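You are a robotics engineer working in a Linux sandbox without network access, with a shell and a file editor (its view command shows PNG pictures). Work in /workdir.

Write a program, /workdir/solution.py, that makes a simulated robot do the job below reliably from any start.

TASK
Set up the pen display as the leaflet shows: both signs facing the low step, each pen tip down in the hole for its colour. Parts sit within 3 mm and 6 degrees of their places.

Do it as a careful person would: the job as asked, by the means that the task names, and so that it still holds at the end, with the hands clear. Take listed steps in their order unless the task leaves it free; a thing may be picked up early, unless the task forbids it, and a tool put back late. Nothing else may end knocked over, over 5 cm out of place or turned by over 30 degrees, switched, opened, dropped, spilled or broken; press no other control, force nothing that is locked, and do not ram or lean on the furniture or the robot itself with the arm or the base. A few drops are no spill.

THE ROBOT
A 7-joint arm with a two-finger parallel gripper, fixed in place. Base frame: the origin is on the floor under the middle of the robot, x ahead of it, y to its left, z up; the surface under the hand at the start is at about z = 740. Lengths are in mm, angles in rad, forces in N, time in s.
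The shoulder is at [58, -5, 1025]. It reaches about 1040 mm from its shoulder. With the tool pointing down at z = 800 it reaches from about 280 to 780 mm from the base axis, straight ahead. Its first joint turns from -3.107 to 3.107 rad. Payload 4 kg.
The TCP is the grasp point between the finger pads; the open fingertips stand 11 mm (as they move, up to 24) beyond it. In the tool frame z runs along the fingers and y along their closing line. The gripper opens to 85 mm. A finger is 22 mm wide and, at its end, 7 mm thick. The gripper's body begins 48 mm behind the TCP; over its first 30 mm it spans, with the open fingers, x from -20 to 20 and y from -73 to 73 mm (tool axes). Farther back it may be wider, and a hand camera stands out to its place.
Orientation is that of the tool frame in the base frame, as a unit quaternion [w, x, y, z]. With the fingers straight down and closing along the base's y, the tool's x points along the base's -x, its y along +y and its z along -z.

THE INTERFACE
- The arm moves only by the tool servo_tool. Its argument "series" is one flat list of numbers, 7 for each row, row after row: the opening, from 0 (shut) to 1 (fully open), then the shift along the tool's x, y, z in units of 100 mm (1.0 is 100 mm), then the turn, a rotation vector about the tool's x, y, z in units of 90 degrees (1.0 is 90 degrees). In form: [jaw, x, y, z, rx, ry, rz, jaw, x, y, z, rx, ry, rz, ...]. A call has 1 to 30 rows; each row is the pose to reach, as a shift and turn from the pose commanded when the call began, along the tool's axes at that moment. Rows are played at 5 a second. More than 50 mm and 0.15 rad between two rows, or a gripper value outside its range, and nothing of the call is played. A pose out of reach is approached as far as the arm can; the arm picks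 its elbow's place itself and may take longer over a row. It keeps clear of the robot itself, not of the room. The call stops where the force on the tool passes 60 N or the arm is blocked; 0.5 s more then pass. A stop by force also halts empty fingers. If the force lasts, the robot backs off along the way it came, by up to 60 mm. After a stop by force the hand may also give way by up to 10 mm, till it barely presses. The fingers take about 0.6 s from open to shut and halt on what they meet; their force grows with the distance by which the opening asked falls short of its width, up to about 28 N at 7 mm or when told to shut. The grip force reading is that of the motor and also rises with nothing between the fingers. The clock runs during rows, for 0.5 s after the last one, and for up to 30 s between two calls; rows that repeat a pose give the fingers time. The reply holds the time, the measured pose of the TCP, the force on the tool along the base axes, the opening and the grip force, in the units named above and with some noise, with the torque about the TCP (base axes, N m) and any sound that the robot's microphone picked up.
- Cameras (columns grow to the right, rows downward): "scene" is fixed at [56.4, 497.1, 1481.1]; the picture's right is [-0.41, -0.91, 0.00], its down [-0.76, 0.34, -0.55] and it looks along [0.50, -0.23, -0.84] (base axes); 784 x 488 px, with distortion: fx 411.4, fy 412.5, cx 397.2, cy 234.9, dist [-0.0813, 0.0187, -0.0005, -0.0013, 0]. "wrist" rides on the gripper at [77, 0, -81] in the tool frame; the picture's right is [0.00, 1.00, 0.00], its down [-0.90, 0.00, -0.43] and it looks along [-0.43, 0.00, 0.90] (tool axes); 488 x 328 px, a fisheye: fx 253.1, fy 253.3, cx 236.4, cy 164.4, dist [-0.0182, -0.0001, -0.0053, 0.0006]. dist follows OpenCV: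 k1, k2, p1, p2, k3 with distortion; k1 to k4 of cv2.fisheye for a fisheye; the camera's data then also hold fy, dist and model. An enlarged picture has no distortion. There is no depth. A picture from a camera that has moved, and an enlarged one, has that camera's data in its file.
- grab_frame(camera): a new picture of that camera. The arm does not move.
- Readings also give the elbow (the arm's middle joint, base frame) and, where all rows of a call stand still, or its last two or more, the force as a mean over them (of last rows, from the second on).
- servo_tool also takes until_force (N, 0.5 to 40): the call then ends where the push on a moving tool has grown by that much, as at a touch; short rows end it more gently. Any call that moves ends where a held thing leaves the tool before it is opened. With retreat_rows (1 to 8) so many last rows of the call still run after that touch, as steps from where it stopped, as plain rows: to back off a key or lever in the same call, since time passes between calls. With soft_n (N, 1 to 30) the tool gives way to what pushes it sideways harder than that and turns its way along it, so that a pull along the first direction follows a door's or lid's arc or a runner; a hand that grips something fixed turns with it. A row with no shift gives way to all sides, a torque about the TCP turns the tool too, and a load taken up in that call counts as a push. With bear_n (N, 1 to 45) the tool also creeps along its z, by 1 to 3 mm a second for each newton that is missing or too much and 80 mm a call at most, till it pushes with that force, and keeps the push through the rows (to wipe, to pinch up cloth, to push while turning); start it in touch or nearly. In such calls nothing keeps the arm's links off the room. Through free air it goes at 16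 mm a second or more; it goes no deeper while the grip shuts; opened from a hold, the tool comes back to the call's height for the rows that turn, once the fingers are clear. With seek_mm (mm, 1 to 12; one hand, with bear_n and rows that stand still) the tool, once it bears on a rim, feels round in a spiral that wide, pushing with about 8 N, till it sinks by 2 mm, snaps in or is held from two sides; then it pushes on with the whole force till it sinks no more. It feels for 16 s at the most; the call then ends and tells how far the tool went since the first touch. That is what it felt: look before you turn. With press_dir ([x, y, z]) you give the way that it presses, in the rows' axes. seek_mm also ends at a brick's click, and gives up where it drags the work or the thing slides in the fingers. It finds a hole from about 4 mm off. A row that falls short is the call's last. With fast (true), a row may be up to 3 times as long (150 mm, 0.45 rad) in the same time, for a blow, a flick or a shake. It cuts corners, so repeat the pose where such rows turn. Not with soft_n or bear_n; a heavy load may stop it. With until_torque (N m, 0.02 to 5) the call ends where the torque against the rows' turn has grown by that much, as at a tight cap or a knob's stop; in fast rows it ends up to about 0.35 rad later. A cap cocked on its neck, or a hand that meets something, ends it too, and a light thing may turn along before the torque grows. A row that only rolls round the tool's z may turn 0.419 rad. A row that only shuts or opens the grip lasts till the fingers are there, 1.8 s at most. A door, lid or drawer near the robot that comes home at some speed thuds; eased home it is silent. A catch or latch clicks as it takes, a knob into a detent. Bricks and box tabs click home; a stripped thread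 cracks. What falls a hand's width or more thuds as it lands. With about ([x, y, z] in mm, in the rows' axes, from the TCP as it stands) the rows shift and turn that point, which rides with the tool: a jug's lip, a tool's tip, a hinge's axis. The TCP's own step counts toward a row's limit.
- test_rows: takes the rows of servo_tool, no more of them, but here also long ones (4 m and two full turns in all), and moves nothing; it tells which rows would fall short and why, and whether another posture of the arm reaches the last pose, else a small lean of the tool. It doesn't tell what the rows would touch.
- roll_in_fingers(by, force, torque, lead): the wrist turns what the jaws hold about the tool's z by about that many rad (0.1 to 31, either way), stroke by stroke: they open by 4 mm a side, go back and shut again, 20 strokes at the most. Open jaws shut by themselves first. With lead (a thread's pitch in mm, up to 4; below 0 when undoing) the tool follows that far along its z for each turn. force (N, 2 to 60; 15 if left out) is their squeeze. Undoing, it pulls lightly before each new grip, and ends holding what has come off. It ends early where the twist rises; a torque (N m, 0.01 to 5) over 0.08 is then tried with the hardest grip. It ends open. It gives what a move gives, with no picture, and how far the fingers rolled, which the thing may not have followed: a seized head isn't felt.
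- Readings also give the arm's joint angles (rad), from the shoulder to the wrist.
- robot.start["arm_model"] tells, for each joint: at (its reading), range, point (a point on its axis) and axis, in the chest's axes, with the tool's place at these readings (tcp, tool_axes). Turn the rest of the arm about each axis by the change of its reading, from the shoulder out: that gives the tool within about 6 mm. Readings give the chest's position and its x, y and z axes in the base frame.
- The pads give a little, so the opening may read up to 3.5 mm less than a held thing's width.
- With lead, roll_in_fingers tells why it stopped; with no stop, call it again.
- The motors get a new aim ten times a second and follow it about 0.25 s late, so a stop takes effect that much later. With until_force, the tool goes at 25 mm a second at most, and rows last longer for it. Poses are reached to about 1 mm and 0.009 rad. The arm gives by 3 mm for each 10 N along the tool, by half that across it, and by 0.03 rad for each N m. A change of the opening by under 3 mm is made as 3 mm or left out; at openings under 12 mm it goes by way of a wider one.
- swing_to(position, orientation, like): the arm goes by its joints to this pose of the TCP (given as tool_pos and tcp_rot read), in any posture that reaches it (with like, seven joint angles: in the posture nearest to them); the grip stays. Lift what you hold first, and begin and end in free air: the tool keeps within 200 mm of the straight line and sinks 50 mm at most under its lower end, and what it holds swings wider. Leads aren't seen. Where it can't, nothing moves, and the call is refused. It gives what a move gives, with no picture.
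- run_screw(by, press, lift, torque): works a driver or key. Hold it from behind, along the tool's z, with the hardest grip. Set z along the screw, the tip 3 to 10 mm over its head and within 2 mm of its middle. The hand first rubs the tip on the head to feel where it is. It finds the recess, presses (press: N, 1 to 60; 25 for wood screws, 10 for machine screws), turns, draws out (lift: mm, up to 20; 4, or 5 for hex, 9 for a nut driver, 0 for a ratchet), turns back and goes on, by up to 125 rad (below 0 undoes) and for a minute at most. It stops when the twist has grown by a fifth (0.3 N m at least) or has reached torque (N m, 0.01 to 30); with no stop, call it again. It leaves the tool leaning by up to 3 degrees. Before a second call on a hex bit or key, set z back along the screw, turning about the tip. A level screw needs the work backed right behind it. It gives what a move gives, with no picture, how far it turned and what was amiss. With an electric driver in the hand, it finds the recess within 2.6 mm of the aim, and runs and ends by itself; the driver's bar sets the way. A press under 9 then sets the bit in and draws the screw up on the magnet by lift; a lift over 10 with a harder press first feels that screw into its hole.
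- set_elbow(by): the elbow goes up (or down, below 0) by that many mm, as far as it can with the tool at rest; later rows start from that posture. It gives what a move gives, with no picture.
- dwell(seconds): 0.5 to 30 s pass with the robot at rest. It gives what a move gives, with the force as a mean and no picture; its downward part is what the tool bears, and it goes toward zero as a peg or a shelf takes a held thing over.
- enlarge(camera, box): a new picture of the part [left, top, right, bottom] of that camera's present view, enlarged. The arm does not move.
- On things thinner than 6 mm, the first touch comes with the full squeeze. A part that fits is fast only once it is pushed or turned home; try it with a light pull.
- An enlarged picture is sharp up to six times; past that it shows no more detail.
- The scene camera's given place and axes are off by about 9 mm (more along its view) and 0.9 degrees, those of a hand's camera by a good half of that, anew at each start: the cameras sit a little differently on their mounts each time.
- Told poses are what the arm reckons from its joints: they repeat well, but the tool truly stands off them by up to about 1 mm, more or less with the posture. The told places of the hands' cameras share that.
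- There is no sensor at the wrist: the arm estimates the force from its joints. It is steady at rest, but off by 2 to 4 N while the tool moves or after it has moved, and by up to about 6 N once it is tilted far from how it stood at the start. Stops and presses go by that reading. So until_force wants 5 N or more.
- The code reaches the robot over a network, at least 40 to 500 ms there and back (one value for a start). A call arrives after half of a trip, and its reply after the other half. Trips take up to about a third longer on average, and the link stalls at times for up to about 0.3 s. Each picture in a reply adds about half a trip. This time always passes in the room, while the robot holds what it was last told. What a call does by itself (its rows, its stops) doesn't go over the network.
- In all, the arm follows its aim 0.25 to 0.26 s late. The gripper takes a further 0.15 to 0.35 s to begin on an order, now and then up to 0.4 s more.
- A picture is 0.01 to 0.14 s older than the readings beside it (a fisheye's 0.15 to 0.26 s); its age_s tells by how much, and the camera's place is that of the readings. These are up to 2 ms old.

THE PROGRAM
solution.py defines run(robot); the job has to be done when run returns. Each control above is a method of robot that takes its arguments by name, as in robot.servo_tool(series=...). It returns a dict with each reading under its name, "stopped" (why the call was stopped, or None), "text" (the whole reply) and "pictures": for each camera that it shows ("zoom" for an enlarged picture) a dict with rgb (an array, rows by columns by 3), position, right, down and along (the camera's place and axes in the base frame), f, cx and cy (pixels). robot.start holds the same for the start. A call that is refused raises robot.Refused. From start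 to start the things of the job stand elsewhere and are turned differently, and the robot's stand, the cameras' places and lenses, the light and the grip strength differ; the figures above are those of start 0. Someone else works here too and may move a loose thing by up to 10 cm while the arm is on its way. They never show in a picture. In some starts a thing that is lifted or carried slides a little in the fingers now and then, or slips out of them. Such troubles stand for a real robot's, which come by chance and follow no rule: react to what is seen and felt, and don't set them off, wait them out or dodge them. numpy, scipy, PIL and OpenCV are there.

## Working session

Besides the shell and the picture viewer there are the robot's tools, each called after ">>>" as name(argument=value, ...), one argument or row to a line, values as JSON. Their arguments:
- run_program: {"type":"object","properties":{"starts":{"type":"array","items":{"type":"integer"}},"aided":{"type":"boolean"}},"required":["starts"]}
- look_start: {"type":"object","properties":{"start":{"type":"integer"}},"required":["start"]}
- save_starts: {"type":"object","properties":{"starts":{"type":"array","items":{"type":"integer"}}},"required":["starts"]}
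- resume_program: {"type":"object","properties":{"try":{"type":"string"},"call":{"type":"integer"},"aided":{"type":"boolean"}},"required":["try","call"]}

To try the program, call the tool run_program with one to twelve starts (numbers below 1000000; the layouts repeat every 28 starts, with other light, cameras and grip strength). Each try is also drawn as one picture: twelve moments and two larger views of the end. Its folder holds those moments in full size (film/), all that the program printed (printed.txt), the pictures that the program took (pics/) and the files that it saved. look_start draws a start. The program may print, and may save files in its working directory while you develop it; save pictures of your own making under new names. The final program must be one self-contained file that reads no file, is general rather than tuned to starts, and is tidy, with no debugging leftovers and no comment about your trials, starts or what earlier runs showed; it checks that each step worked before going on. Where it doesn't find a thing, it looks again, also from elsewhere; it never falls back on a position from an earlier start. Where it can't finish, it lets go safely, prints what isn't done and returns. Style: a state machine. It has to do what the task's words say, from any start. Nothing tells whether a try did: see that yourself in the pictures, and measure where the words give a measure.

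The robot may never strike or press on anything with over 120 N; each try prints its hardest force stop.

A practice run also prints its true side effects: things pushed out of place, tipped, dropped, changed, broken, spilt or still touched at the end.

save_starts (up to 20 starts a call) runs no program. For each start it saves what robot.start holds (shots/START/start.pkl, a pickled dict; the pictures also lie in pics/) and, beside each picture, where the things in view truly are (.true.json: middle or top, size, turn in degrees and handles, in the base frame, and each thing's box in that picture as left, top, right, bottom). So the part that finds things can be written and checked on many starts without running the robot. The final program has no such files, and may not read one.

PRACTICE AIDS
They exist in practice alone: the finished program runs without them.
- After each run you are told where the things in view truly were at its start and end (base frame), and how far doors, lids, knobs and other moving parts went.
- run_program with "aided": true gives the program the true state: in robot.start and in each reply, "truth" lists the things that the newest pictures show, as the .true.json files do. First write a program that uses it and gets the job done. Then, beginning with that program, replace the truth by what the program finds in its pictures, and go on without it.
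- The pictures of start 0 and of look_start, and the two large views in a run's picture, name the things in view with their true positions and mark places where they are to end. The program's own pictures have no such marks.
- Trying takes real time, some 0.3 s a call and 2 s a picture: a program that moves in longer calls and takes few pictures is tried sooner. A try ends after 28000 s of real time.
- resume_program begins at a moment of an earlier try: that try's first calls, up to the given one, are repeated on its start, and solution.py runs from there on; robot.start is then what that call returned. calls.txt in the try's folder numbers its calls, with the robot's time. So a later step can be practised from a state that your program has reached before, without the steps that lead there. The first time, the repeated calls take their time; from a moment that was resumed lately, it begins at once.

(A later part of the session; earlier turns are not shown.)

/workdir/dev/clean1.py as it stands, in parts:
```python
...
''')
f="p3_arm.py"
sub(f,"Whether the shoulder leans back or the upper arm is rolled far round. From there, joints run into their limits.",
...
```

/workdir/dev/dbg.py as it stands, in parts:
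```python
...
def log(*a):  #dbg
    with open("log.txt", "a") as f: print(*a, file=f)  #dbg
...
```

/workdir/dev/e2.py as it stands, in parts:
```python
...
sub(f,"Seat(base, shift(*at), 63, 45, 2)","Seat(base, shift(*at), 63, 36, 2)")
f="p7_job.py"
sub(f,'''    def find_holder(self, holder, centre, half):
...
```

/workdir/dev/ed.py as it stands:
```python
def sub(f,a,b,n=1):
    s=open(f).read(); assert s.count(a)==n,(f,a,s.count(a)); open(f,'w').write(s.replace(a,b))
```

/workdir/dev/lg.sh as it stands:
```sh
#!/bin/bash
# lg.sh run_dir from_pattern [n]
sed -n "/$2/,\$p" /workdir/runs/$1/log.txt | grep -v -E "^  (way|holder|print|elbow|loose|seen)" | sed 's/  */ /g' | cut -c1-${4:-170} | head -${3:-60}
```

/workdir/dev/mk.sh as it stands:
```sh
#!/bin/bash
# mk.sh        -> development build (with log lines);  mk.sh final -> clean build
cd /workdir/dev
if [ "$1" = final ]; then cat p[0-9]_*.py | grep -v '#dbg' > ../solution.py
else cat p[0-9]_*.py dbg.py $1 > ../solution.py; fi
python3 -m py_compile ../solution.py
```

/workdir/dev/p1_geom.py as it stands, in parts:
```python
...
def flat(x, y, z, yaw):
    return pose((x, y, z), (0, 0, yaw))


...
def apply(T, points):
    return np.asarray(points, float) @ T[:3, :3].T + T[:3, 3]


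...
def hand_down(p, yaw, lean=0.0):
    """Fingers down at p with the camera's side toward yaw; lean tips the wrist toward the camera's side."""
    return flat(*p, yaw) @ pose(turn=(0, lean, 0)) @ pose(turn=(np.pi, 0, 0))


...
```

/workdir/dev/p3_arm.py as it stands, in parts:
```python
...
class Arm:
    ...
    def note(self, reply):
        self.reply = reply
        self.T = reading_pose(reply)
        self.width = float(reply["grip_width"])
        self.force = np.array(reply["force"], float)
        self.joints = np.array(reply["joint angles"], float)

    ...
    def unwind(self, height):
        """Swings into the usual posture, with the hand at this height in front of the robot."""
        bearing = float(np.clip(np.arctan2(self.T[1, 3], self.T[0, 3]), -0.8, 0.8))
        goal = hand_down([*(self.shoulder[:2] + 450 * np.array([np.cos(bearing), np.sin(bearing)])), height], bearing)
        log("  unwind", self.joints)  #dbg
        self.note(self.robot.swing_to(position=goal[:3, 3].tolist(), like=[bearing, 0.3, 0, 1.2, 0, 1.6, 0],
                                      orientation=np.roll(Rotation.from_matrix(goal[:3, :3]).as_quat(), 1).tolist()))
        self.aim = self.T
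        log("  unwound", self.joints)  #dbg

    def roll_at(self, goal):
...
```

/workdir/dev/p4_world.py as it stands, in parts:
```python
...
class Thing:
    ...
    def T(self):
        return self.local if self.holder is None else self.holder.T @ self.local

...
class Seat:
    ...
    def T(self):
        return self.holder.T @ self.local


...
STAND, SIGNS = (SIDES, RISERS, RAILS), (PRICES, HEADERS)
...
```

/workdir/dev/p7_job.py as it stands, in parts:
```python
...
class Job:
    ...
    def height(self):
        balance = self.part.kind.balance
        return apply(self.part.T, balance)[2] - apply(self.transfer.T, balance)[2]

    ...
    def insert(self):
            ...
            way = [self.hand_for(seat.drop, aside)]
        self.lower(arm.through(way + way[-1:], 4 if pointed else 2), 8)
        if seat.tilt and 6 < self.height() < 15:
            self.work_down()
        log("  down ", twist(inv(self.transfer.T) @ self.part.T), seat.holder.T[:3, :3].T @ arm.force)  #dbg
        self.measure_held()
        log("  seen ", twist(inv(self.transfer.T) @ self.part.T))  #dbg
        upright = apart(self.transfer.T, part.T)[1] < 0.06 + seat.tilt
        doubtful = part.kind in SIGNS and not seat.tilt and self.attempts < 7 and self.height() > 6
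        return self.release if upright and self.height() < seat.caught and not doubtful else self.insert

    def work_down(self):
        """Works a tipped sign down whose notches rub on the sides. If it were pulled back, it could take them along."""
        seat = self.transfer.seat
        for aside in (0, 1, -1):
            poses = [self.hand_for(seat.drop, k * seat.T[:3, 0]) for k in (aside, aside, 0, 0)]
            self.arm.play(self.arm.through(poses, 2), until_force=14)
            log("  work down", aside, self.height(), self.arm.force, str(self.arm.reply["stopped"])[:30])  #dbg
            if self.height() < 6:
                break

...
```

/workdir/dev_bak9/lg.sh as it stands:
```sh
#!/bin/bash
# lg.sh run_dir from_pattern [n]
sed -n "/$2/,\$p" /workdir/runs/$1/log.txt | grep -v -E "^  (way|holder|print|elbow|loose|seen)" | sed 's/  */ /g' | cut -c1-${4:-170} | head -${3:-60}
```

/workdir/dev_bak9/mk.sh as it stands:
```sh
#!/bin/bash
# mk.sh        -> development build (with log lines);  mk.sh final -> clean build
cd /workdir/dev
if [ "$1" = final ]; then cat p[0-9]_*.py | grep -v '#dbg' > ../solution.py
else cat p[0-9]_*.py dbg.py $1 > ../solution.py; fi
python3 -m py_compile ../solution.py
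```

```bash
cd /workdir/runs && ls | tail -15; grep -n -B12 -A12 "unwind" 051_start246/log.txt | sed 's/  */ /g' | cut -c1-200 | head -90
```

```text
048_start234
049_start237
050_start234
051_start244
051_start245
051_start246
051_start247
051_start248
051_start249
051_start250
051_start251
051_start252
051_start253
051_start254
051_start255
102-[322] approach right side J [ 0.7 1.1 -1.5 1. 1.1 1.8 0. ]
103- plan base [75. 0. 0. 0. 0. 0.] grasp [-22.963 57. 170.68 2.815 -0. 1.395] 17.2
104- way 30.0 level 979
105- part [-0.439 -0.194 -0.373 -0.003 -0.001 -0.006] 0.86 359
106-[334] take right side J [ 0.6 1.3 -1.4 0.3 0.6 1.8 -1.4]
107- grip 22.0 [ 0.7 -0.3 -0.7] [ 3.369 -1.796 3.494 -0.003 -0.004 0.003]
108- rock? [ 1.1 -0.1 -1.4]
109- rock? [ 1.1 -0.1 -1.4]
110- rock? [ 1.1 -0.1 -1.4]
111- rock? [ 1.1 -0.1 -1.4]
112- lifted [-0.4 -0.1 -1.2]
113-[348] carry right side J [ 0.8 1.6 -2.6 0. 2. 1.9 -1.2]
114: unwind [ 0.613 1.105 -2.3 0.325 1.443 1.881 -1.391]
115-TROUBLE it found no way there; nothing moved 351.8 22.0 None
116-[352] recover right side J [ 0.6 1.1 -2.3 0.3 1.4 1.9 -1.4]
117-[352] carry right side J [ 0.6 1.1 -2.3 0.3 1.4 1.9 -1.4]
118: unwind [ 0.595 1.124 -2.368 0.386 1.492 1.876 -1.417]
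119-TROUBLE it found no way there; nothing moved 353.0 22.0 None
120-[353] recover right side J [ 0.6 1.1 -2.4 0.4 1.5 1.9 -1.4]
121-[353] carry right side J [ 0.6 1.1 -2.4 0.4 1.5 1.9 -1.4]
122: unwind [ 0.597 1.124 -2.368 0.386 1.491 1.878 -1.417]
123-TROUBLE it found no way there; nothing moved 354.3 22.0 None
124-[354] recover right side J [ 0.6 1.1 -2.4 0.4 1.5 1.9 -1.4]
125-[354] carry right side J [ 0.6 1.1 -2.4 0.4 1.5 1.9 -1.4]
126: unwind [ 0.597 1.124 -2.368 0.386 1.491 1.878 -1.417]
127-TROUBLE it found no way there; nothing moved 355.5 22.0 None
128-[356] recover right side J [ 0.6 1.1 -2.4 0.4 1.5 1.9 -1.4]
129-[356] carry right side J [ 0.6 1.1 -2.4 0.4 1.5 1.9 -1.4]
130: unwind [ 0.597 1.124 -2.368 0.386 1.491 1.878 -1.417]
131-TROUBLE it found no way there; nothing moved 356.8 22.0 None
132-[357] recover right side J [ 0.6 1.1 -2.4 0.4 1.5 1.9 -1.4]
133-[357] carry right side J [ 0.6 1.1 -2.4 0.4 1.5 1.9 -1.4]
134: unwind [ 0.597 1.124 -2.368 0.386 1.491 1.878 -1.417]
135-TROUBLE it found no way there; nothing moved 358.1 22.0 None
136-[358] recover right side J [ 0.6 1.1 -2.4 0.4 1.5 1.9 -1.4]
137-[358] carry right side J [ 0.6 1.1 -2.4 0.4 1.5 1.9 -1.4]
138: unwind [ 0.597 1.124 -2.368 0.386 1.491 1.878 -1.417]
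139-TROUBLE it found no way there; nothing moved 359.3 22.0 None
140-[359] recover right side J [ 0.6 1.1 -2.4 0.4 1.5 1.9 -1.4]
141-[359] carry right side J [ 0.6 1.1 -2.4 0.4 1.5 1.9 -1.4]
142: unwind [ 0.597 1.124 -2.368 0.386 1.491 1.878 -1.417]
143-TROUBLE it found no way there; nothing moved 360.6 22.0 None
144-[361] recover right side J [ 0.6 1.1 -2.4 0.4 1.5 1.9 -1.4]
145-[361] carry right side J [ 0.6 1.1 -2.4 0.4 1.5 1.9 -1.4]
146: unwind [ 0.597 1.124 -2.368 0.386 1.491 1.878 -1.417]
147-TROUBLE it found no way there; nothing moved 361.9 22.0 None
148-[362] recover right side J [ 0.6 1.1 -2.4 0.4 1.5 1.9 -1.4]
149-[362] carry right side J [ 0.6 1.1 -2.4 0.4 1.5 1.9 -1.4]
150: unwind [ 0.597 1.124 -2.368 0.386 1.491 1.878 -1.417]
151-TROUBLE it found no way there; nothing moved 363.1 22.0 None
152-[363] recover right side J [ 0.6 1.1 -2.4 0.4 1.5 1.9 -1.4]
153-[363] carry right side J [ 0.6 1.1 -2.4 0.4 1.5 1.9 -1.4]
154: unwind [ 0.597 1.124 -2.368 0.386 1.491 1.878 -1.417]
155-TROUBLE it found no way there; nothing moved 364.4 22.0 None
156-[364] recover right side J [ 0.6 1.1 -2.4 0.4 1.5 1.9 -1.4]
157-[364] carry right side J [ 0.6 1.1 -2.4 0.4 1.5 1.9 -1.4]
158: unwind [ 0.597 1.124 -2.368 0.386 1.491 1.878 -1.417]
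159-TROUBLE it found no way there; nothing moved 365.6 22.0 None
160-[366] recover right side J [ 0.6 1.1 -2.4 0.4 1.5 1.9 -1.4]
161-[366] carry right side J [ 0.6 1.1 -2.4 0.4 1.5 1.9 -1.4]
162: unwind [ 0.597 1.124 -2.368 0.386 1.491 1.878 -1.417]
163-TROUBLE it found no way there; nothing moved 366.9 22.0 None
164-[367] recover right side J [ 0.6 1.1 -2.4 0.4 1.5 1.9 -1.4]
165-[367] carry right side J [ 0.6 1.1 -2.4 0.4 1.5 1.9 -1.4]
166: unwind [ 0.597 1.124 -2.368 0.386 1.491 1.878 -1.417]
167-TROUBLE it found no way there; nothing moved 368.2 22.0 None
168-[368] recover right side J [ 0.6 1.1 -2.4 0.4 1.5 1.9 -1.4]
169-[368] carry right side J [ 0.6 1.1 -2.4 0.4 1.5 1.9 -1.4]
170: unwind [ 0.597 1.124 -2.368 0.386 1.491 1.878 -1.417]
171-TROUBLE it found no way there; nothing moved 369.4 22.0 None
172-[369] recover right side J [ 0.6 1.1 -2.4 0.4 1.5 1.9 -1.4]
173-[369] put_back right side J [ 0.6 1.1 -2.4 0.4 1.5 1.9 -1.4]
174: unwind [ 0.597 1.124 -2.368 0.386 1.491 1.878 -1.417]
175-TROUBLE it found no way there; nothing moved 370.7 22.0 None
176-[371] park right side J [ 0.6 1.1 -2.4 0.4 1.5 1.9 -1.4]
177- END left side [-0.5 -0.6 0.5] 0.9 0
178- END right side [-150.5 -0.6 0.5] 150.5 0
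179- END riser [-224.4 10.1 0. ] 224.7 0
180- END low rail [-312.2 -41.6 -46. ] 318.3 0
181- END high rail [-312.2 -87.6 -78. ] 333.5 0
182- END price sign [264.4 -29.5 -18. ] 266.6 0
183- END header sign [ 281.2 -78.4 -178. ] 341.9 0
184- END green pen [ 324.7 -258.3 -32. ] 416.2 1
185- END blue pen [ 241.7 -185. -32. ] 306.0 1
186- END purple pen [ 131.1 -228.6 -32. ] 265.5 1
```

```bash
cd /workdir/runs && python3 - <<'E'
import glob,re
rows=[]
for f in sorted(glob.glob('0[345][0-9]_start*/log.txt')):
    L=open(f).read().split('\n')
    for i,l in enumerate(L):
        if re.match(r'\[\d+\] carry price',l):
            out=[]
            for m in L[i+1:i+60]:
                m=re.sub(r' +',' ',m)
                if m.startswith(' part'):
                    x=re.findall(r'-?\d+\.\d*',m); out.append(f"P{float(x[0]):.1f}/{x[6]}")
                elif m.startswith(' work down'):
                    x=re.findall(r'-?\d+\.\d*',m); out.append(f"W{float(x[0]):.1f}/{float(x[3]):.0f}N")
                elif m.startswith(' down'):
                    x=re.findall(r'-?\d+\.\d*',m); out.append(f"D{float(x[2]):.1f}")
                elif m.startswith(' settle'):
                    x=re.findall(r'-?\d+\.\d*',m); out.append(f"S{float(x[0]):.1f},{float(x[2]):.1f}")
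                elif 'release' in m: out.append('R')
                elif 'TROUBLE' in m: out.append('T'); break
                elif re.match(r'\[\d+\] (choose|locate|carry)',m): out.append(m.split()[1][:3]); break
            s=' '.join(out)
            if 'W' in s or s.count('D')>1 or 'loc' in s: print(f[:12],s[:230])
            rows.append(s)
print(len(rows))
import numpy as np
first=[float(s.split()[0][1:].split('/')[0]) for s in rows if s.startswith('P')]
print(np.round(np.sort(first),1))
E
grep -n "PRICE =" -B3 -A6 /workdir/dev/p1_geom.py; grep -n "SIDE =" -B6 -A6 /workdir/dev/p1_geom.py
```

```text
030_start105 P0.1/0.9 D6.9 P-0.4/0.72 D6.9 P-0.2/0.74 D19.0 P-0.1/0.64 D5.9 P-0.2/0.76 R P0.3/0.97 S0.3,-0.6 cho
032_start105 P-0.8/1.0 D6.8 P-0.2/1.0 D4.5 P0.2/1.0 R P0.2/0.95 S0.2,0.4 cho
032_start109 P0.2/0.89 D-0.6 P0.2/0.96 R loc
032_start109 P0.5/0.59 P-1.6/0.95 D-0.6 P0.2/0.85 R loc
032_start109 P-1.4/0.91 D7.7 P-0.0/0.74 D3.7 P-2.9/0.55 R loc
033_start113 P-0.1/0.92 D-0.6 P0.1/0.97 R loc
033_start113 P-0.3/0.91 D-0.1 P-0.2/0.9 R loc
033_start113 P-0.7/0.88 D7.8 P-0.6/0.86 D7.8 P-0.4/0.83 D8.0 P-0.2/0.8 D3.4 P0.4/0.52 R loc
034_start113 P-0.0/0.93 D0.2 P0.2/0.97 R loc
034_start113 P0.0/0.93 D0.3 P0.3/0.94 R loc
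034_start113 P-1.9/0.9 D7.3 P-0.4/0.8 D7.3 P-0.2/0.82 D7.1 P-0.3/0.82 D7.3 P0.5/0.84 D7.4 P-0.1/0.77 D2.7 P-3.1/0.54 R loc
037_start109 P0.3/0.83 D-0.8 P0.5/0.52 P4.1/0.88 R loc
037_start109 P0.8/0.86 D4.2 P2.2/0.74 R loc
038_start118 P0.2/0.96 D0.2 P0.2/0.96 R loc
038_start118 P2.2/0.9 D8.7 P0.2/0.87 D8.4 P-0.5/0.88 D8.8 P0.2/0.94 D0.4 P0.1/0.96 R loc
038_start119 P0.3/0.82 D0.4 P-0.0/0.81 R loc
038_start119 P-0.1/0.95 D-0.4 P-0.3/0.91 R loc
039_start214 P-1.2/0.98 D7.1 P0.2/0.94 D3.9 P-0.0/0.97 R P0.1/0.95 S0.1,-0.2 cho
039_start220 P-0.6/0.85 D8.1 P0.4/0.95 D4.4 P0.2/0.9 R P-0.2/0.98 S-0.2,0.1 cho
046_start235 P-0.3/0.64 P-1.0/0.63 loc
046_start235 P-0.2/0.94 D-0.3 P0.3/0.95 R loc
046_start235 P-0.1/0.92 D-0.5 P0.2/0.87 R loc
046_start235 P0.9/0.54 D0.9 P1.2/0.75 R loc
046_start240 P0.0/0.88 W3.1/3N D3.2 P-0.1/0.93 R P-0.7/0.91 S-0.7,0.5 cho
051_start247 P0.7/0.94 W4.2/0N D4.2 P-0.0/0.95 R P-0.8/0.97 S-0.8,-0.2 cho
051_start250 P-4.4/0.84 W10.1/13N W9.7/24N W9.4/34N D9.5 P3.6/0.75 R P1.2/0.57 P5.1/0.94 S5.1,9.8 loc
051_start250 P0.2/0.59 D15.2 P-2.8/0.45 W7.6/8N W4.0/8N D4.0 P-4.1/0.55 R P-0.3/0.45 P-1.2/0.76 S-1.2,2.5 loc
114
[-4.4 -2.3 -1.9 -1.4 -1.4 -1.2 -1.1 -0.9 -0.8 -0.8 -0.7 -0.7 -0.7 -0.6
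 -0.6 -0.6 -0.5 -0.4 -0.4 -0.3 -0.3 -0.3 -0.3 -0.3 -0.3 -0.3 -0.3 -0.3
 -0.2 -0.2 -0.2 -0.2 -0.2 -0.2 -0.2 -0.1 -0.1 -0.1 -0.1 -0.1 -0.1 -0.1
 -0.1 -0.1 -0.1 -0.1 -0.1  0.   0.   0.   0.   0.   0.  -0.  -0.   0.
  0.   0.1  0.1  0.1  0.2  0.2  0.2  0.2  0.2  0.2  0.3  0.3  0.3  0.3
  0.3  0.3  0.3  0.3  0.3  0.4  0.4  0.4  0.5  0.5  0.5  0.6  0.6  0.6
  0.6  0.7  0.7  0.7  0.7  0.7  0.8  0.8  0.9  0.9  0.9  1.   1.1  1.3
  1.7  2.2  4.1]
196-RAIL = Shape(block_edges(180, 36, 0, 8) + holes(0, 8, 13.5) + rectangle(-75, 0, 8, 7, 17) + rectangle(75, 0, 8, 7, 17),
197-             [block(180, 36, 0, 8)])
198-HEADER = sign_shape(50, 12)
199:PRICE = sign_shape(32, 10)
200-PEN = Shape(block_edges(11, 11, 0, 145), [block(7.7, 7.7, 14, 136), block(1, 1, 0, 145)])
201-PEN_COLOURED = (20, 134, 137, 137.1, 145), (5.5, 5.5, 4, 2.8, 2.5)
202-BOARD = board()
203-PARTS_BOARD = board((7, 100, 0, 8, -61, -80), (7, 100, 0, 8, 61, -80))
204-PEN_BOARD = board((160, 28, 0, 40, 0, -100), (160, 28, 0, 40, 0, -40))
205-
187-def holes(y, z, diameter):
188-    return [edge for x in (-40, 0, 40) for edge in circle(x, y, z, diameter)]
189-
190-
191-BASE = Shape(rectangle(0, 0, 0, 240, 160) + rectangle(-75, 0, 0, 6.5, 80.6) + rectangle(75, 0, 0, 6.5, 80.6)
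192-             + rectangle(0, 24, 0, 120.8, 36.8) + holes(-22, 0, 10), [block(240, 160, -24, 0)])
193:SIDE = side_shape()
194-SIDE_STEPS = Shape([(a, b) for a, b in SIDE.edges if a[0] != b[0]], SIDE.boxes, spacing=1.2)
195-RISER = Shape(block_edges(120, 36, 0, 38) + holes(0, 38, 10), [block(120, 36, 0, 38)])
196-RAIL = Shape(block_edges(180, 36, 0, 8) + holes(0, 8, 13.5) + rectangle(-75, 0, 8, 7, 17) + rectangle(75, 0, 8, 7, 17),
197-             [block(180, 36, 0, 8)])
198-HEADER = sign_shape(50, 12)
199-PRICE = sign_shape(32, 10)
```

```bash
cd /workdir/dev && cat off.py | head -60; sed -n 1,110p p1_geom.py | grep -n "def hand_points" -A32; grep -n "def hand_down" -A8 p1_geom.py; grep -n "def finger_reach" -A6 p1_geom.py
```

```text
# offline helpers
import sys, json, pickle, glob, os, time
sys.path.insert(0,'/workdir/dev')
src=''.join(open(f).read() for f in sorted(glob.glob('/workdir/dev/p[0-9]_*.py')))
exec(compile(src,'core','exec'))
np.set_printoptions(precision=3,suppress=True,linewidth=170)
def told(p):
    T=np.eye(4); T[:3,:3]=Rotation.from_matrix(np.array([p['right'],p['down'],p['along']]).T).as_matrix(); T[:3,3]=p['position']; return T
s_,c_=0.4308,0.9024
M0=np.eye(4); M0[:3,:3]=Rotation.from_matrix(np.array([[0,1,0],[-c_,0,-s_],[-s_,0,c_]]).T).as_matrix(); M0[:3,3]=[77.2,0,-81.4]
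def loadpic(f):
    p=json.load(open(f[:-4]+'.json')); p['rgb']=cv2.imread(f)[:,:,::-1].copy(); return p
def wview(p,mount=None,width=85):
    if isinstance(p,str): p=loadpic(p)
    return View(p,told(p)@inv(M0),M0.copy() if mount is None else mount,width)
def sview(p):
    if isinstance(p,str): p=loadpic(p)
    return View(p,np.eye(4),told(p))
def draw(view,items,others=(),sc=2):
    im=cv2.resize(view.rgb.astype(np.uint8),None,fx=sc,fy=sc,interpolation=cv2.INTER_CUBIC)
    for shape,T in items:
        o,w,_,pts=edge_terms(shape,T,view,others,1.5)
        u=view.pixels(apply(T,pts))
        for (x,y),ok in zip(u,(abs(o)<0.9)&(w>0.2)):
            cv2.circle(im,(int(((x+.5)*sc-.5)*16),int(((y+.5)*sc-.5)*16)),14,(0,255,0) if ok else (255,0,0),-1,cv2.LINE_AA,4)
    return im
def save(ims,nc=3,f='/workdir/dev/a.png'):
    H=max(i.shape[0] for i in ims); W=max(i.shape[1] for i in ims); nr=(len(ims)+nc-1)//nc
    M=np.zeros((H*nr,W*nc,3),np.uint8)
    for k,i in enumerate(ims):
        r,c=divmod(k,nc); M[r*H:r*H+i.shape[0],c*W:c*W+i.shape[1]]=i
    cv2.imwrite(f,M[:,:,::-1])
def truth(i):
    T={}
    for c in ('scene','wrist'):
        for t in json.load(open(f'/workdir/shots/{i}/pics/000_{c}.true.json'))['things']: T[(t['name'],tuple(t['centre']))]=t
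    return list(T.values())
def log(*a): print(*a)
def true_world(i,arm):
    W=World(arm); L=truth(i); T={t['name']:t for t in L}
    P=lambda t,z:flat(*t['centre'][:2],z,np.radians(t['yaw']))
    W.base.set(P(T['resin base'],764))
    if 'stand parts board' in T: W.parts_board.set(P(T['stand parts board'],758))
    else:
        S=[t for t in L if t['name']=='stepped side']; c=np.mean([t['centre'] for t in S],0)
        W.parts_board.set(flat(*c[:2],758,np.radians(S[0]['yaw']))@shift(37.5*(len(S)>1),-56,0))
    if 'pen and sign board' in T: W.pen_board.set(P(T['pen and sign board'],758))
    elif 'header sign' in T: W.pen_board.set(P(T['header sign'],758)@shift(0,-105,0))
    else: return None
    W.riser.set(P(T['riser block'],758))
    return W
def run_mount(run):
    for l in open(f'/workdir/runs/{run}/log.txt'):
        if 'residual' in l:
            d=np.array(l[l.rindex('[')+1:l.rindex(']')].split(),float)
            b=np.array(l[l.index('[')+1:l.index(']')].split(),float)
            st=json.load(open(f'/workdir/runs/{run}/pics/000_wrist.json'))
            return M0@untwist(d),untwist(b)
class _R: pass
def load_job(run, t, name=''):
87:def hand_down(p, yaw, lean=0.0):
88-    """Fingers down at p with the camera's side toward yaw; lean tips the wrist toward the camera's side."""
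89-    return flat(*p, yaw) @ pose(turn=(0, lean, 0)) @ pose(turn=(np.pi, 0, 0))
90-
91-
92-# ---------------------------------------------------------------- shapes
93-
94-class Shape:
95-    """Edges to look for and boxes that hide what is behind them."""
207:def finger_reach(width):
208-    """How far the fingertips stand beyond the TCP."""
209-    return 24.5 - 13 * (width / 85) ** 2
210-
211-
212-def hand_boxes(width):
213-    """Boxes round the hand in the tool frame, at this opening."""
```

```bash
cd /workdir/dev && grep -n "def hand_points" -B3 -A30 p1_geom.py; grep -n "def side_shape" -A25 p1_geom.py; ls ../runs/051_start246/states; grep -n "servo\|swing" ../runs/051_start246/calls.txt | awk '{print $1,$2,$3,$4,$5,$6}' | grep -E " 3(3[0-9]|4[0-9]|5[0-2])\." | head -20; head -5 ../runs/051_start246/calls.txt
```

```text
220-
221-
222-@lru_cache(maxsize=None)
223:def hand_points(width):
224-    """Points all over the hand and its cameras, in the tool frame."""
225-    cameras = [block(62, 30, -125, -80, x=69), block(34, 92, -175, -140, x=55)]
226-    return np.vstack([box_points(box) for box in list(hand_boxes(width)) + cameras])
227-
228-
229-def box_points(box, spacing=7.0):
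230-    """Points on the faces of a box."""
231-    low, high = np.asarray(box, float)
232-    ticks = [np.linspace(a, b, 2 + int((b - a) / spacing)) for a, b in zip(low, high)]
233-    points = np.stack(np.meshgrid(*ticks), -1).reshape(-1, 3)
234-    return points[((points == low) | (points == high)).any(1)]
235-
154:def side_shape():
155-    profile = [(-40, -14), (40, -14), (40, 0), (68, 0), (68, 190), (61.4, 190), (59.4, 188), (59.4, 178),
156-               (54.6, 178), (54.6, 188), (52.6, 190), (46, 190), (46, 80), (32, 80), (32, 92), (16, 92), (16, 80),
157-               (2, 80), (2, 48), (-14, 48), (-14, 60), (-30, 60), (-30, 48), (-43, 48), (-43, 26), (-49.6, 26),
158-               (-51.6, 24), (-51.6, 14), (-56.4, 14), (-56.4, 24), (-58.4, 26), (-66, 26), (-66, 0), (-40, 0)]
159-    spans = [(-40, 40, -14, 1), (-66, 68, 0, 14), (-66, -56.4, 0, 25), (-51.6, 68, 0, 25), (-43, 68, 0, 48),
160-             (-30, -14, 0, 60), (2, 68, 0, 80), (16, 32, 0, 92), (46, 68, 0, 178), (46, 54.6, 0, 189),
161-             (59.4, 68, 0, 189)]
162-    return Shape(plate_edges(profile, lambda u, v, w: (w, u, v), 6),
163-                 [[(-3, a, z0), (3, b, z1)] for a, b, z0, z1 in spans])
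164-
165-
166-def sign_shape(height, notch):
167-    half = [(69.6, 0), (71.4, 1.8), (71.4, notch), (78.6, notch), (78.6, 1.8), (80.4, 0), (95, 0),
168-            (95, height - 4), (91, height)]
169-    profile = half + [(-u, v) for u, v in half[::-1]]
170-    return Shape(plate_edges(profile, lambda u, v, w: (u, w, v), 4),
171-                 [block(190, 4, notch, height - 4), block(182, 4, notch, height), block(142.8, 4, 0, height),
172-                  block(16.4, 4, 0, height - 4, x=86.8), block(16.4, 4, 0, height - 4, x=-86.8)])
173-
174-
175-def board(*fittings):
176-    blocks = [(230, 280, -18, 0), *fittings]
177-    edges = [edge for sizes in blocks for edge in block_edges(*sizes)]
178-    return Shape(edges, [block(*sizes) for sizes in blocks], spacing=4)
179-
00082.0_search.pkl
00107.8_choose.pkl
00123.4_take.pkl
00141.1_insert.pkl
00149.4_choose.pkl
00155.6_take.pkl
00169.5_survey.pkl
00182.9_choose.pkl
00182.9_search.pkl
00225.9_choose.pkl
00234.2_take.pkl
00247.0_survey.pkl
00259.7_locate.pkl
00271.6_choose.pkl
00283.8_take.pkl
00298.1_survey.pkl
00310.7_locate.pkl
00322.3_choose.pkl
00334.0_take.pkl
122:122 331.1 s servo_tool  
123:123 332.7 s servo_tool  
124:124 334.0 s servo_tool  
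126:126 340.2 s servo_tool  
127:127 343.8 s servo_tool  
128:128 345.4 s servo_tool  
129:129 347.1 s servo_tool  
130:130 348.1 s servo_tool  
131:131 351.8 s servo_tool  
1 5.3 s servo_tool
2 7.9 s servo_tool
3 8.0 s grab_frame
4 8.1 s enlarge
5 14.9 s servo_tool
```

```bash
cd /workdir/dev && cp -r /workdir/dev /workdir/dev_bak10 && python3 - <<'E'
from ed import sub
sub('p3_arm.py','''        """Swings into the usual posture, with the hand at this height in front of the robot."""
        bearing = float(np.clip(np.arctan2(self.T[1, 3], self.T[0, 3]), -0.8, 0.8))
        goal = hand_down([*(self.shoulder[:2] + 450 * np.array([np.cos(bearing), np.sin(bearing)])), height], bearing)
        log("  unwind", self.joints)  #dbg
        self.note(self.robot.swing_to(position=goal[:3, 3].tolist(), like=[bearing, 0.3, 0, 1.2, 0, 1.6, 0],
                                      orientation=np.roll(Rotation.from_matrix(goal[:3, :3]).as_quat(), 1).tolist()))
        self.aim = self.T
        log("  unwound", self.joints)  #dbg
''','''        """Swings into the usual posture, with the hand at this height in front of the robot, if there is a way."""
        bearing = float(np.clip(np.arctan2(self.T[1, 3], self.T[0, 3]), -0.8, 0.8))
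        for reach in (450, 550, 630):
            goal = hand_down(apply(flat(*self.shoulder[:2], height, bearing), (reach, 0, 0)), bearing)
            turn = np.roll(Rotation.from_matrix(goal[:3, :3]).as_quat(), 1)
            log("  unwind", reach, self.joints)  #dbg
            with suppress(self.robot.Refused):
                self.note(self.robot.swing_to(position=goal[:3, 3].tolist(), orientation=turn.tolist(),
                                              like=[bearing, 0.3, 0, 1.2, 0, 1.6, 0]))
                self.aim = self.T
                log("  unwound", self.joints)  #dbg
                return
''',1)
sub('p7_job.py','doubtful = part.kind in SIGNS and not seat.tilt and self.attempts < 7','doubtful = part.kind in SIGNS and self.attempts < 7',1)
sub('p7_job.py','''            if self.height() < 6:
                break''','''            if self.height() < 6 or self.arm.force[2] > 20:
                break''',1)
E
head -20 p1_geom.py; sed -n 207,221p p1_geom.py; sed -n 60,90p off.py
```

```text
"""Assembles the pen display: sides, riser, rails, signs and pens, in the leaflet's order.

Every part is found by fitting its edge model to pictures of the hand camera.
Lengths are in mm, angles in rad, poses are 4 x 4 matrices in the robot's base frame.
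"""
from functools import lru_cache
from itertools import islice, product

import cv2
import numpy as np
from scipy.optimize import linear_sum_assignment
from scipy.spatial.transform import Rotation

TABLE_Z = 740.0
UP = np.array([0.0, 0.0, 1.0])


# ---------------------------------------------------------------- poses

def pose(p=(0, 0, 0), turn=(0, 0, 0)):
def finger_reach(width):
    """How far the fingertips stand beyond the TCP."""
    return 24.5 - 13 * (width / 85) ** 2


def hand_boxes(width):
    """Boxes round the hand in the tool frame, at this opening."""
    w, tip = width / 2, finger_reach(width)
    fingers = [(11, w, w + 9, tip - 8, tip), (11, w, w + 14, tip - 38, tip - 8),
               (19, max(w - 8, 1), min(w + 30, 73), tip - 55, tip - 38), (19, 1, min(w + 46, 73), -48, tip - 55)]
    boxes = [[(-x, min(s * a, s * b), z0), (x, max(s * a, s * b), z1)] for x, a, b, z0, z1 in fingers for s in (-1, 1)]
    links = [block(42, 2 * min(w + 53, 73), -58, -46), block(42, 2 * min(w + 62, 73), -85, -58)]
    return np.array(boxes + links + [block(76, 76, -300, -85), block(20, 36, -128, -85, x=-48)], float)


def load_job(run, t, name=''):
    """the job's state as saved nearest before time t"""
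    import os
    g={}; 
    src=open('/workdir/dev/hooks.py').read(); exec(src[src.index('def _shared'):src.rindex('def resume')], globals())
    r=_R(); r.start=pickle.load(open('/workdir/shots/0/start.pkl','rb')); job=Job(r)
    fs=sorted(glob.glob(f'/workdir/runs/{run}/states/*{name}.pkl')); f=[f for f in fs if float(os.path.basename(f).split('_')[0])<=t+0.06][-1]
    load_state(job,f); job.arm.T=job.arm.aim; return job
def zooms(run):
    times=[float(l.split()[1]) for l in open(f'/workdir/runs/{run}/calls.txt') if 'enlarge' in l]
    return list(zip(times,sorted(glob.glob(f'/workdir/runs/{run}/pics/*_zoom.png'), key=lambda f:int(f.split('/')[-1].split('_')[0]))))
def jview(job,f,width):
    p=loadpic(f); p['rgb']=p['rgb']/job.eyes.white; return View(p,camera_pose(p)@inv(job.eyes.told_mount),job.eyes.mount,width)
def state_times(run,name):
    return [float(os.path.basename(f).split('_')[0]) for f in sorted(glob.glob(f'/workdir/runs/{run}/states/*_{name}.pkl'))]
def wides(run):
    times=[float(l.split()[1]) for l in open(f'/workdir/runs/{run}/calls.txt') if 'grab_frame' in l]
    files=sorted(glob.glob(f'/workdir/runs/{run}/pics/*_wrist.png')+glob.glob(f'/workdir/runs/{run}/pics/*_scene.png'), key=lambda f:int(f.split('/')[-1].split('_')[0]))[2:]
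    return list(zip(times,files))
```

```bash
cd /workdir/dev && sed -i 's/^from functools import lru_cache/from contextlib import suppress\nfrom functools import lru_cache/' p1_geom.py && ./mk.sh && echo "/workdir/runs/051_start246/states/00334.0_take.pkl" > resume.txt && ls ../runs/051_start250/states | sed -n 14,30p | tr '\n' ' '; cat mode.txt; ./lg.sh 051_start251 "take left side" 95 150
```

```text
00342.0_insert.pkl 00354.6_choose.pkl 00363.6_take.pkl 00392.9_insert.pkl 00405.2_choose.pkl 00413.3_take.pkl 00440.7_insert.pkl 00478.6_locate.pkl 00491.1_choose.pkl 00508.5_take.pkl 00533.4_insert.pkl 00540.2_insert.pkl 00550.5_insert.pkl 00560.9_insert.pkl 00590.3_choose.pkl 00613.5_locate.pkl 00627.6_search.pkl faults
[138] take left side J [ 0.8 0.7 -1. 1.5 1. 1.1 1.9]
 grip 5.9 [-1.3 1.5 2.4] [-0.522 -0.404 0.77 -0.004 0.002 -0.004]
 lifted [-0.6 0.2 -1.9]
[147] carry left side J [ 0.8 0.9 -0.9 1.6 1.2 0.9 1.7]
 steps [-0.966 -8.713 2.382 -0.135 0.005 -0.003] 0.32 66
[160] rethink left side J [ 0.3 0.5 -0.1 1.8 -0.3 1.2 -0.8]
[160] carry left side J [ 0.3 0.5 -0.1 1.8 -0.3 1.2 -0.8]
 steps [ 0.287 3.995 -1.887 0.064 -0.001 0.007] 0.47 102
 felt 53.896692081499054 [-0.8 0.3 1.8] stopped in row 11: the force o
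TROUBLE something is in the way 167.2 5.9 stopped in row 11: the force on the tool changed by as much as was asked; the commanded pose now lies on the
[167] recover left side J [ 0.2 0.6 -0.1 1.8 -0.4 1.1 -0.8]
[167] carry left side J [ 0.2 0.6 -0.1 1.8 -0.4 1.1 -0.8]
 steps [-0.542 4.063 5.509 -0.014 0.002 -0.001] 0.34 72
 felt 59.209579234334456 [-1.2 0.5 0.5] stopped in row 12: the force o
TROUBLE something is in the way 176.1 5.9 stopped in row 12: the force on the tool changed by as much as was asked; the commanded pose now lies on the
[176] recover left side J [ 0.2 0.6 -0.1 1.8 -0.4 1.1 -0.8]
[176] carry left side J [ 0.2 0.6 -0.1 1.8 -0.4 1.1 -0.8]
 steps [-0.236 -0.296 0.211 -0.005 0.002 -0.002] 0.41 86
 felt 58.92835197841964 [-1.6 0.1 1.5] stopped in row 12: the force o
TROUBLE something is in the way 185.0 5.9 stopped in row 12: the force on the tool changed by as much as was asked; the commanded pose now lies on the
[185] recover left side J [ 0.2 0.6 -0.1 1.7 -0.4 1.1 -0.7]
[185] carry left side J [ 0.2 0.6 -0.1 1.7 -0.4 1.1 -0.7]
 steps [-0.206 0.118 -0.803 0.005 0.002 -0.002] 0.4 85
 felt 58.15886844209979 [-1.7 1.5 -0.6] stopped in row 12: the force o
TROUBLE something is in the way 194.1 5.9 stopped in row 12: the force on the tool changed by as much as was asked; the commanded pose now lies on the
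[194] recover left side J [ 0.2 0.6 -0.1 1.8 -0.4 1.1 -0.7]
[194] carry left side J [ 0.2 0.6 -0.1 1.8 -0.4 1.1 -0.7]
 steps [-0.175 -0.314 -3.475 0.116 0.002 0. ] 0.29 62
[198] rethink left side J [ 0.2 0.5 -0.1 1.7 -0.4 1.2 -0.8]
[198] carry left side J [ 0.2 0.5 -0.1 1.7 -0.4 1.2 -0.8]
 steps [ 0.323 -0.709 2.319 0. 0.001 0.001] 0.44 91
 felt 60.50947250407421 [ 1.4 -0.4 2.2] stopped in row 11: the force o
TROUBLE something is in the way 205.1 5.9 stopped in row 11: the force on the tool changed by as much as was asked; the commanded pose now lies on the
[205] recover left side J [ 0.3 0.5 -0.1 1.8 -0.3 1. -0.8]
[205] carry left side J [ 0.3 0.5 -0.1 1.8 -0.3 1. -0.8]
 steps [ 0.068 0.003 -1.084 -0.032 0. 0. ] 0.35 76
 felt 57.85793910710481 [ 0.4 -0.2 0.5] stopped in row 11: the force o
TROUBLE something is in the way 213.8 5.9 stopped in row 11: the force on the tool changed by as much as was asked; the commanded pose now lies on the
[214] recover left side J [ 0.3 0.5 -0.1 1.8 -0.3 1.1 -0.8]
[214] carry left side J [ 0.3 0.5 -0.1 1.8 -0.3 1.1 -0.8]
 steps [ 0.225 2.503 -0.112 0.051 -0.001 0.005] 0.5 103
 felt 58.51050963585112 [0.5 0.7 0.9] stopped in row 11: the force o
TROUBLE something is in the way 222.2 5.9 stopped in row 11: the force on the tool changed by as much as was asked; the commanded pose now lies on the
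[222] recover left side J [ 0.3 0.5 -0.1 1.8 -0.3 1. -0.9]
[222] carry left side J [ 0.3 0.5 -0.1 1.8 -0.3 1. -0.9]
 steps [-0.056 -7.656 1.162 -0.167 0.001 -0.001] 0.54 112
[226] rethink left side J [ 0.3 0.4 -0.1 1.8 -0.3 1.1 -0.9]
[226] carry left side J [ 0.3 0.4 -0.1 1.8 -0.3 1.1 -0.9]
 steps [ 0.274 -3.192 -5.905 -0.109 -0.001 0.001] 0.56 116
 felt 44.45099545324035 [-1.5 -0.8 -0.3] stopped in row 13: the force o
[234] insert left side J [ 0.1 0.7 -0.1 1.7 -0.4 1.2 -0.7]
 felt 15.108607095880757 [-1.1 0.3 2. ] stopped in row 5: the force on
 down [ 0.46 -0.93 15.046 0.003 -0.002 0.005] [-0.433 1.055 2. ]
 steps [-0.179 7.337 -5.219 0.118 0.004 -0.004] 0.85 173
[239] insert left side J [ 0.1 0.7 -0.1 1.7 -0.4 1.2 -0.7]
 down [ 0.164 -0.225 0.225 -0.004 -0.003 -0.006] [-2.166 1.992 5. ]
 steps [-0.123 -0.188 0.046 -0.003 0. 0.002] 0.83 134
[246] release left side J [ 0.2 0.6 -0.1 1.8 -0.4 1.1 -0.7]
[252] check left side J [ 0.2 0.5 -0.1 1.7 -0.4 1.3 -0.7]
 part [-0.091 -0.249 -0.136 -0. -0.001 -0. ] 0.91 202
 settle [-0.091 -0.249 -0.136 -0. -0.001 -0. ] 0.13
[252] choose left side J [ 0.2 0.5 -0.1 1.7 -0.4 1.3 -0.7]
[252] approach right side J [ 0.2 0.5 -0.1 1.7 -0.4 1.3 -0.7]
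 plan base [75. 0. 0. 0. 0. 0.] grasp [ 0. 16. 72. -2.002 2.002 0.406] 0.4
 part [ 1.345 0.544 0.43 -0.001 -0.002 0. ] 0.97 357
[265] take right side J [ 1. 0.8 -1. 1.3 1. 1.2 1.9]
 grip 5.9 [-0.8 -0.7 2. ] [-0.582 -0.274 0.201 -0.001 -0.004 0.004]
 lifted [-0.3 1.4 -0.8]
[274] carry right side J [ 1. 0.9 -0.8 1.5 1.2 1. 1.7]
 steps [-0.242 0.154 -1.905 0.013 0.001 0.001] 0.83 186
[293] insert right side J [ 0.3 0.8 -0.3 1.3 -0.2 1.2 -1.1]
 felt 1.7346107084057394 [-0.6 1.6 1.7] stopped in row 11: the force o
 down [-0.009 0.265 1.56 0.008 -0.004 0.001] [0.902 1.452 1.7 ]
 steps [-0.239 0.262 -2.072 -0.021 -0.001 -0.002] 0.64 114
[298] release right side J [ 0.3 0.9 -0.3 1.3 -0.2 1.1 -1.1]
[303] check right side J [ 0.3 0.8 -0.3 1.3 -0.2 1.3 -1.1]
 part [-0.417 0.2 -0.094 0. 0.002 0.001] 0.87 267
 settle [-0.417 0.2 -0.094 0. 0.002 0.001] 0.12
[303] choose right side J [ 0.3 0.8 -0.3 1.3 -0.2 1.3 -1.1]
[303] approach riser J [ 0.3 0.8 -0.3 1.3 -0.2 1.3 -1.1]
 plan base [ 0. 24. -6. 0. 0. 3.142] grasp [ 6. -0. 30. 0. 3.142 0. ] 3.0
 part [ 0.151 0.687 0.485 -0.001 -0.002 -0. ] 0.99 186
[313] take riser J [ 0.8 0.8 -0.4 1.5 0.4 0.9 -0.5]
 grip 36.0 [-2.1 0.1 0.5] [ 0.438 0.361 0.333 -0.009 0. 0. ]
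 rock? [-0.8 -0.4 -4. ]
 rock? [-2.2 0.3 -1.6]
 rock? [-2.2 0.3 -1.6]
 rock? [-2.2 0.3 -1.6]
 lifted [-2.1 0.5 -1.7]
[325] carry riser J [ 0.8 0.8 -0.4 1.5 0.4 0.9 -0.6]
 part [ 0.001 0.852 -0.258 -0.002 0.004 -0.002] 0.88 110
[346] insert riser J [ 0.4 0.7 -0.4 1.8 0.4 0.7 -0.1]
 felt 4.355406992844337 [-0.9 -0.5 0. ] stopped in row 6: the force on
 down [ 0.111 0.376 4.356 0.004 0.006 -0.001] [-0.945 0.408 0. ]
 part [ 0.049 -0.415 -3.645 0. -0.023 0.002] 0.8 70
```

>>> resume_program(
  try="051_start246",
  call=124,
  aided=true,
)

```text
start 246: the program ran to its end; ended at 1398 s after 530 calls; force stops 0; side effects: none; picture: runs/052_start246/film.png
truly, at the start (base frame, mm): resin base middle [476.0, 323.0, 752.0], turned -31.0 degrees; stepped side middle [191.0, 563.0, 846.0], turned -41.0 degrees; stepped side middle [248.0, 513.0, 846.0], turned -41.0 degrees; riser block middle [303.0, 470.0, 777.0], turned 49.0 degrees; pen rail middle [140.0, 390.0, 770.0], turned -41.0 degrees; pen rail middle [177.0, 433.0, 770.0], turned -41.0 degrees; header sign middle [704.0, 157.0, 775.0], turned -47.0 degrees; price sign middle [657.0, 113.0, 766.0], turned -47.0 degrees; green click pen middle [595.0, -26.0, 830.0], turned -47.0 degrees; blue click pen middle [597.0, 59.0, 830.0], turned -47.0 degrees; purple click pen middle [514.0, 59.0, 830.0], turned -47.0 degrees; red click pen middle [639.0, 13.0, 830.0], turned -47.0 degrees; gold click pen middle [556.0, 103.0, 830.0], turned -47.0 degrees; pink click pen middle [553.0, 18.0, 830.0], turned -47.0 degrees; pen and sign board middle [628.0, 86.0, 769.0], turned -47.0 degrees
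truly, at the end (base frame, mm): resin base middle [476.0, 323.0, 752.0], turned -31.0 degrees; stepped side middle [540.0, 285.0, 852.0], turned -31.0 degrees; stepped side middle [412.0, 363.0, 852.0], turned -31.0 degrees; riser block middle [488.0, 343.0, 777.0], turned -31.0 degrees; pen rail middle [465.0, 304.0, 816.0], turned 149.0 degrees; pen rail middle [488.0, 343.0, 848.0], turned 149.0 degrees; header sign middle [505.0, 372.0, 953.0], turned -31.0 degrees; price sign middle [448.0, 277.0, 784.0], turned -31.0 degrees; green click pen middle [452.0, 363.0, 862.0], turned -121.0 degrees; blue click pen middle [489.0, 344.0, 862.0], turned 148.0 degrees; purple click pen middle [524.0, 323.0, 862.0], turned 148.0 degrees; red click pen middle [431.0, 327.0, 830.0], turned 149.0 degrees; gold click pen middle [463.0, 304.0, 830.0], turned -1.0 degrees; pink click pen middle [497.0, 283.0, 830.0], turned 151.0 degrees; pen display leaflet middle [621.0, 556.0, 873.0], turned -41.0 degrees
take right side: the fingers are empty
carry gold pen: the fingers are empty
carry pink pen: the fingers are empty
The pen display is set up.
VERDICT ok t 1398
```

```bash
cd /workdir/dev && grep -n "unw" ../runs/052_start246/log.txt | head; sed -n 1,30p ../runs/052_start246/log.txt | sed 's/  */ /g' | cut -c1-150; grep -n "suppress" p1_geom.py p3_arm.py; grep -n "doubtful =" p7_job.py
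```

```text
5:  unwind 450 [ 0.597  1.115 -2.358  0.367  1.494  1.89  -1.405]
6:  unwound [ 0.895  0.346  0.161  1.005 -0.051  1.796  0.049]
[334] take right side J [ 0.6 1.3 -1.4 0.3 0.6 1.8 -1.4]
TROUBLE the fingers are empty 343.2 0.0 None
[343] recover right side J [ 0.8 1.6 -2.4 0. 1.8 1.9 -1.2]
[350] survey right side J [ 0.7 1.4 -2.3 0.3 1.6 2. -1.4]
 unwind 450 [ 0.597 1.115 -2.358 0.367 1.494 1.89 -1.405]
 unwound [ 0.895 0.346 0.161 1.005 -0.051 1.796 0.049]
 holder base [-0.57 0.008 0.299 -0.001 -0. 0.001] 0.93 531
 holder pen board [ 0.102 -0.379 -0.076 -0.001 -0. 0.007] 0.91 742
 holder parts board [ 0.761 -0.642 -0.216 -0.001 -0. -0.001] 0.8 574
 part [-0.415 0.157 0.116 -0.001 0. 0. ] 0.99 307
 part [-0.461 0.149 0.033 -0.001 -0. 0. ] 0.99 331
[374] locate right side J [ 1.3 0.5 0.2 1.1 -0.1 1.5 -1. ]
 examine [233.241 553.59 760.828 0.24 1.557 -0.24 ] 0.83 778 True 0.0
 examine [233.242 553.59 760.828 0.24 1.557 -0.24 ] 0.83 779 True 0.0
[386] choose right side J [ 1. 0.7 -0.2 1. 0.1 1.4 0.5]
[386] approach right side J [ 1. 0.7 -0.2 1. 0.1 1.4 0.5]
 plan base [75. 0. 0. 0. 0. 0.] grasp [-22.963 57. 170.68 2.815 -0. 1.395] 17.2
 way 30.0 level 978
 part [-0.535 0.059 -0.476 -0. -0.001 -0.006] 0.87 363
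[398] take right side J [ 0.7 1.2 -0.2 0.3 -0.4 1.8 -1.1]
 touch [ 3.644 2.099 -4.672] [ 0.7 0. -0.2]
 grip 22.0 [ 0.6 0.2 -0.2] [ 4.897 -2.808 1.747 -0.001 0.001 0. ]
 rock? [ 0.1 -0.2 -2.6]
 rock? [ 0.1 -0.2 -2.6]
 rock? [ 0.1 -0.2 -2.6]
 rock? [ 0.1 -0.2 -2.6]
 lifted [ 0.5 -0.9 -0.5]
[412] carry right side J [ 0.7 1.6 -1.2 0. 0.6 1.9 -1.2]
 way 24.6 level 1262
 part [ 0.607 -0.144 -0.435 0. -0.002 -0.001] 0.51 39
p1_geom.py:6:from contextlib import suppress
p3_arm.py:101:            with suppress(self.robot.Refused):
401:        doubtful = part.kind in SIGNS and self.attempts < 7 and self.height() > 6
```

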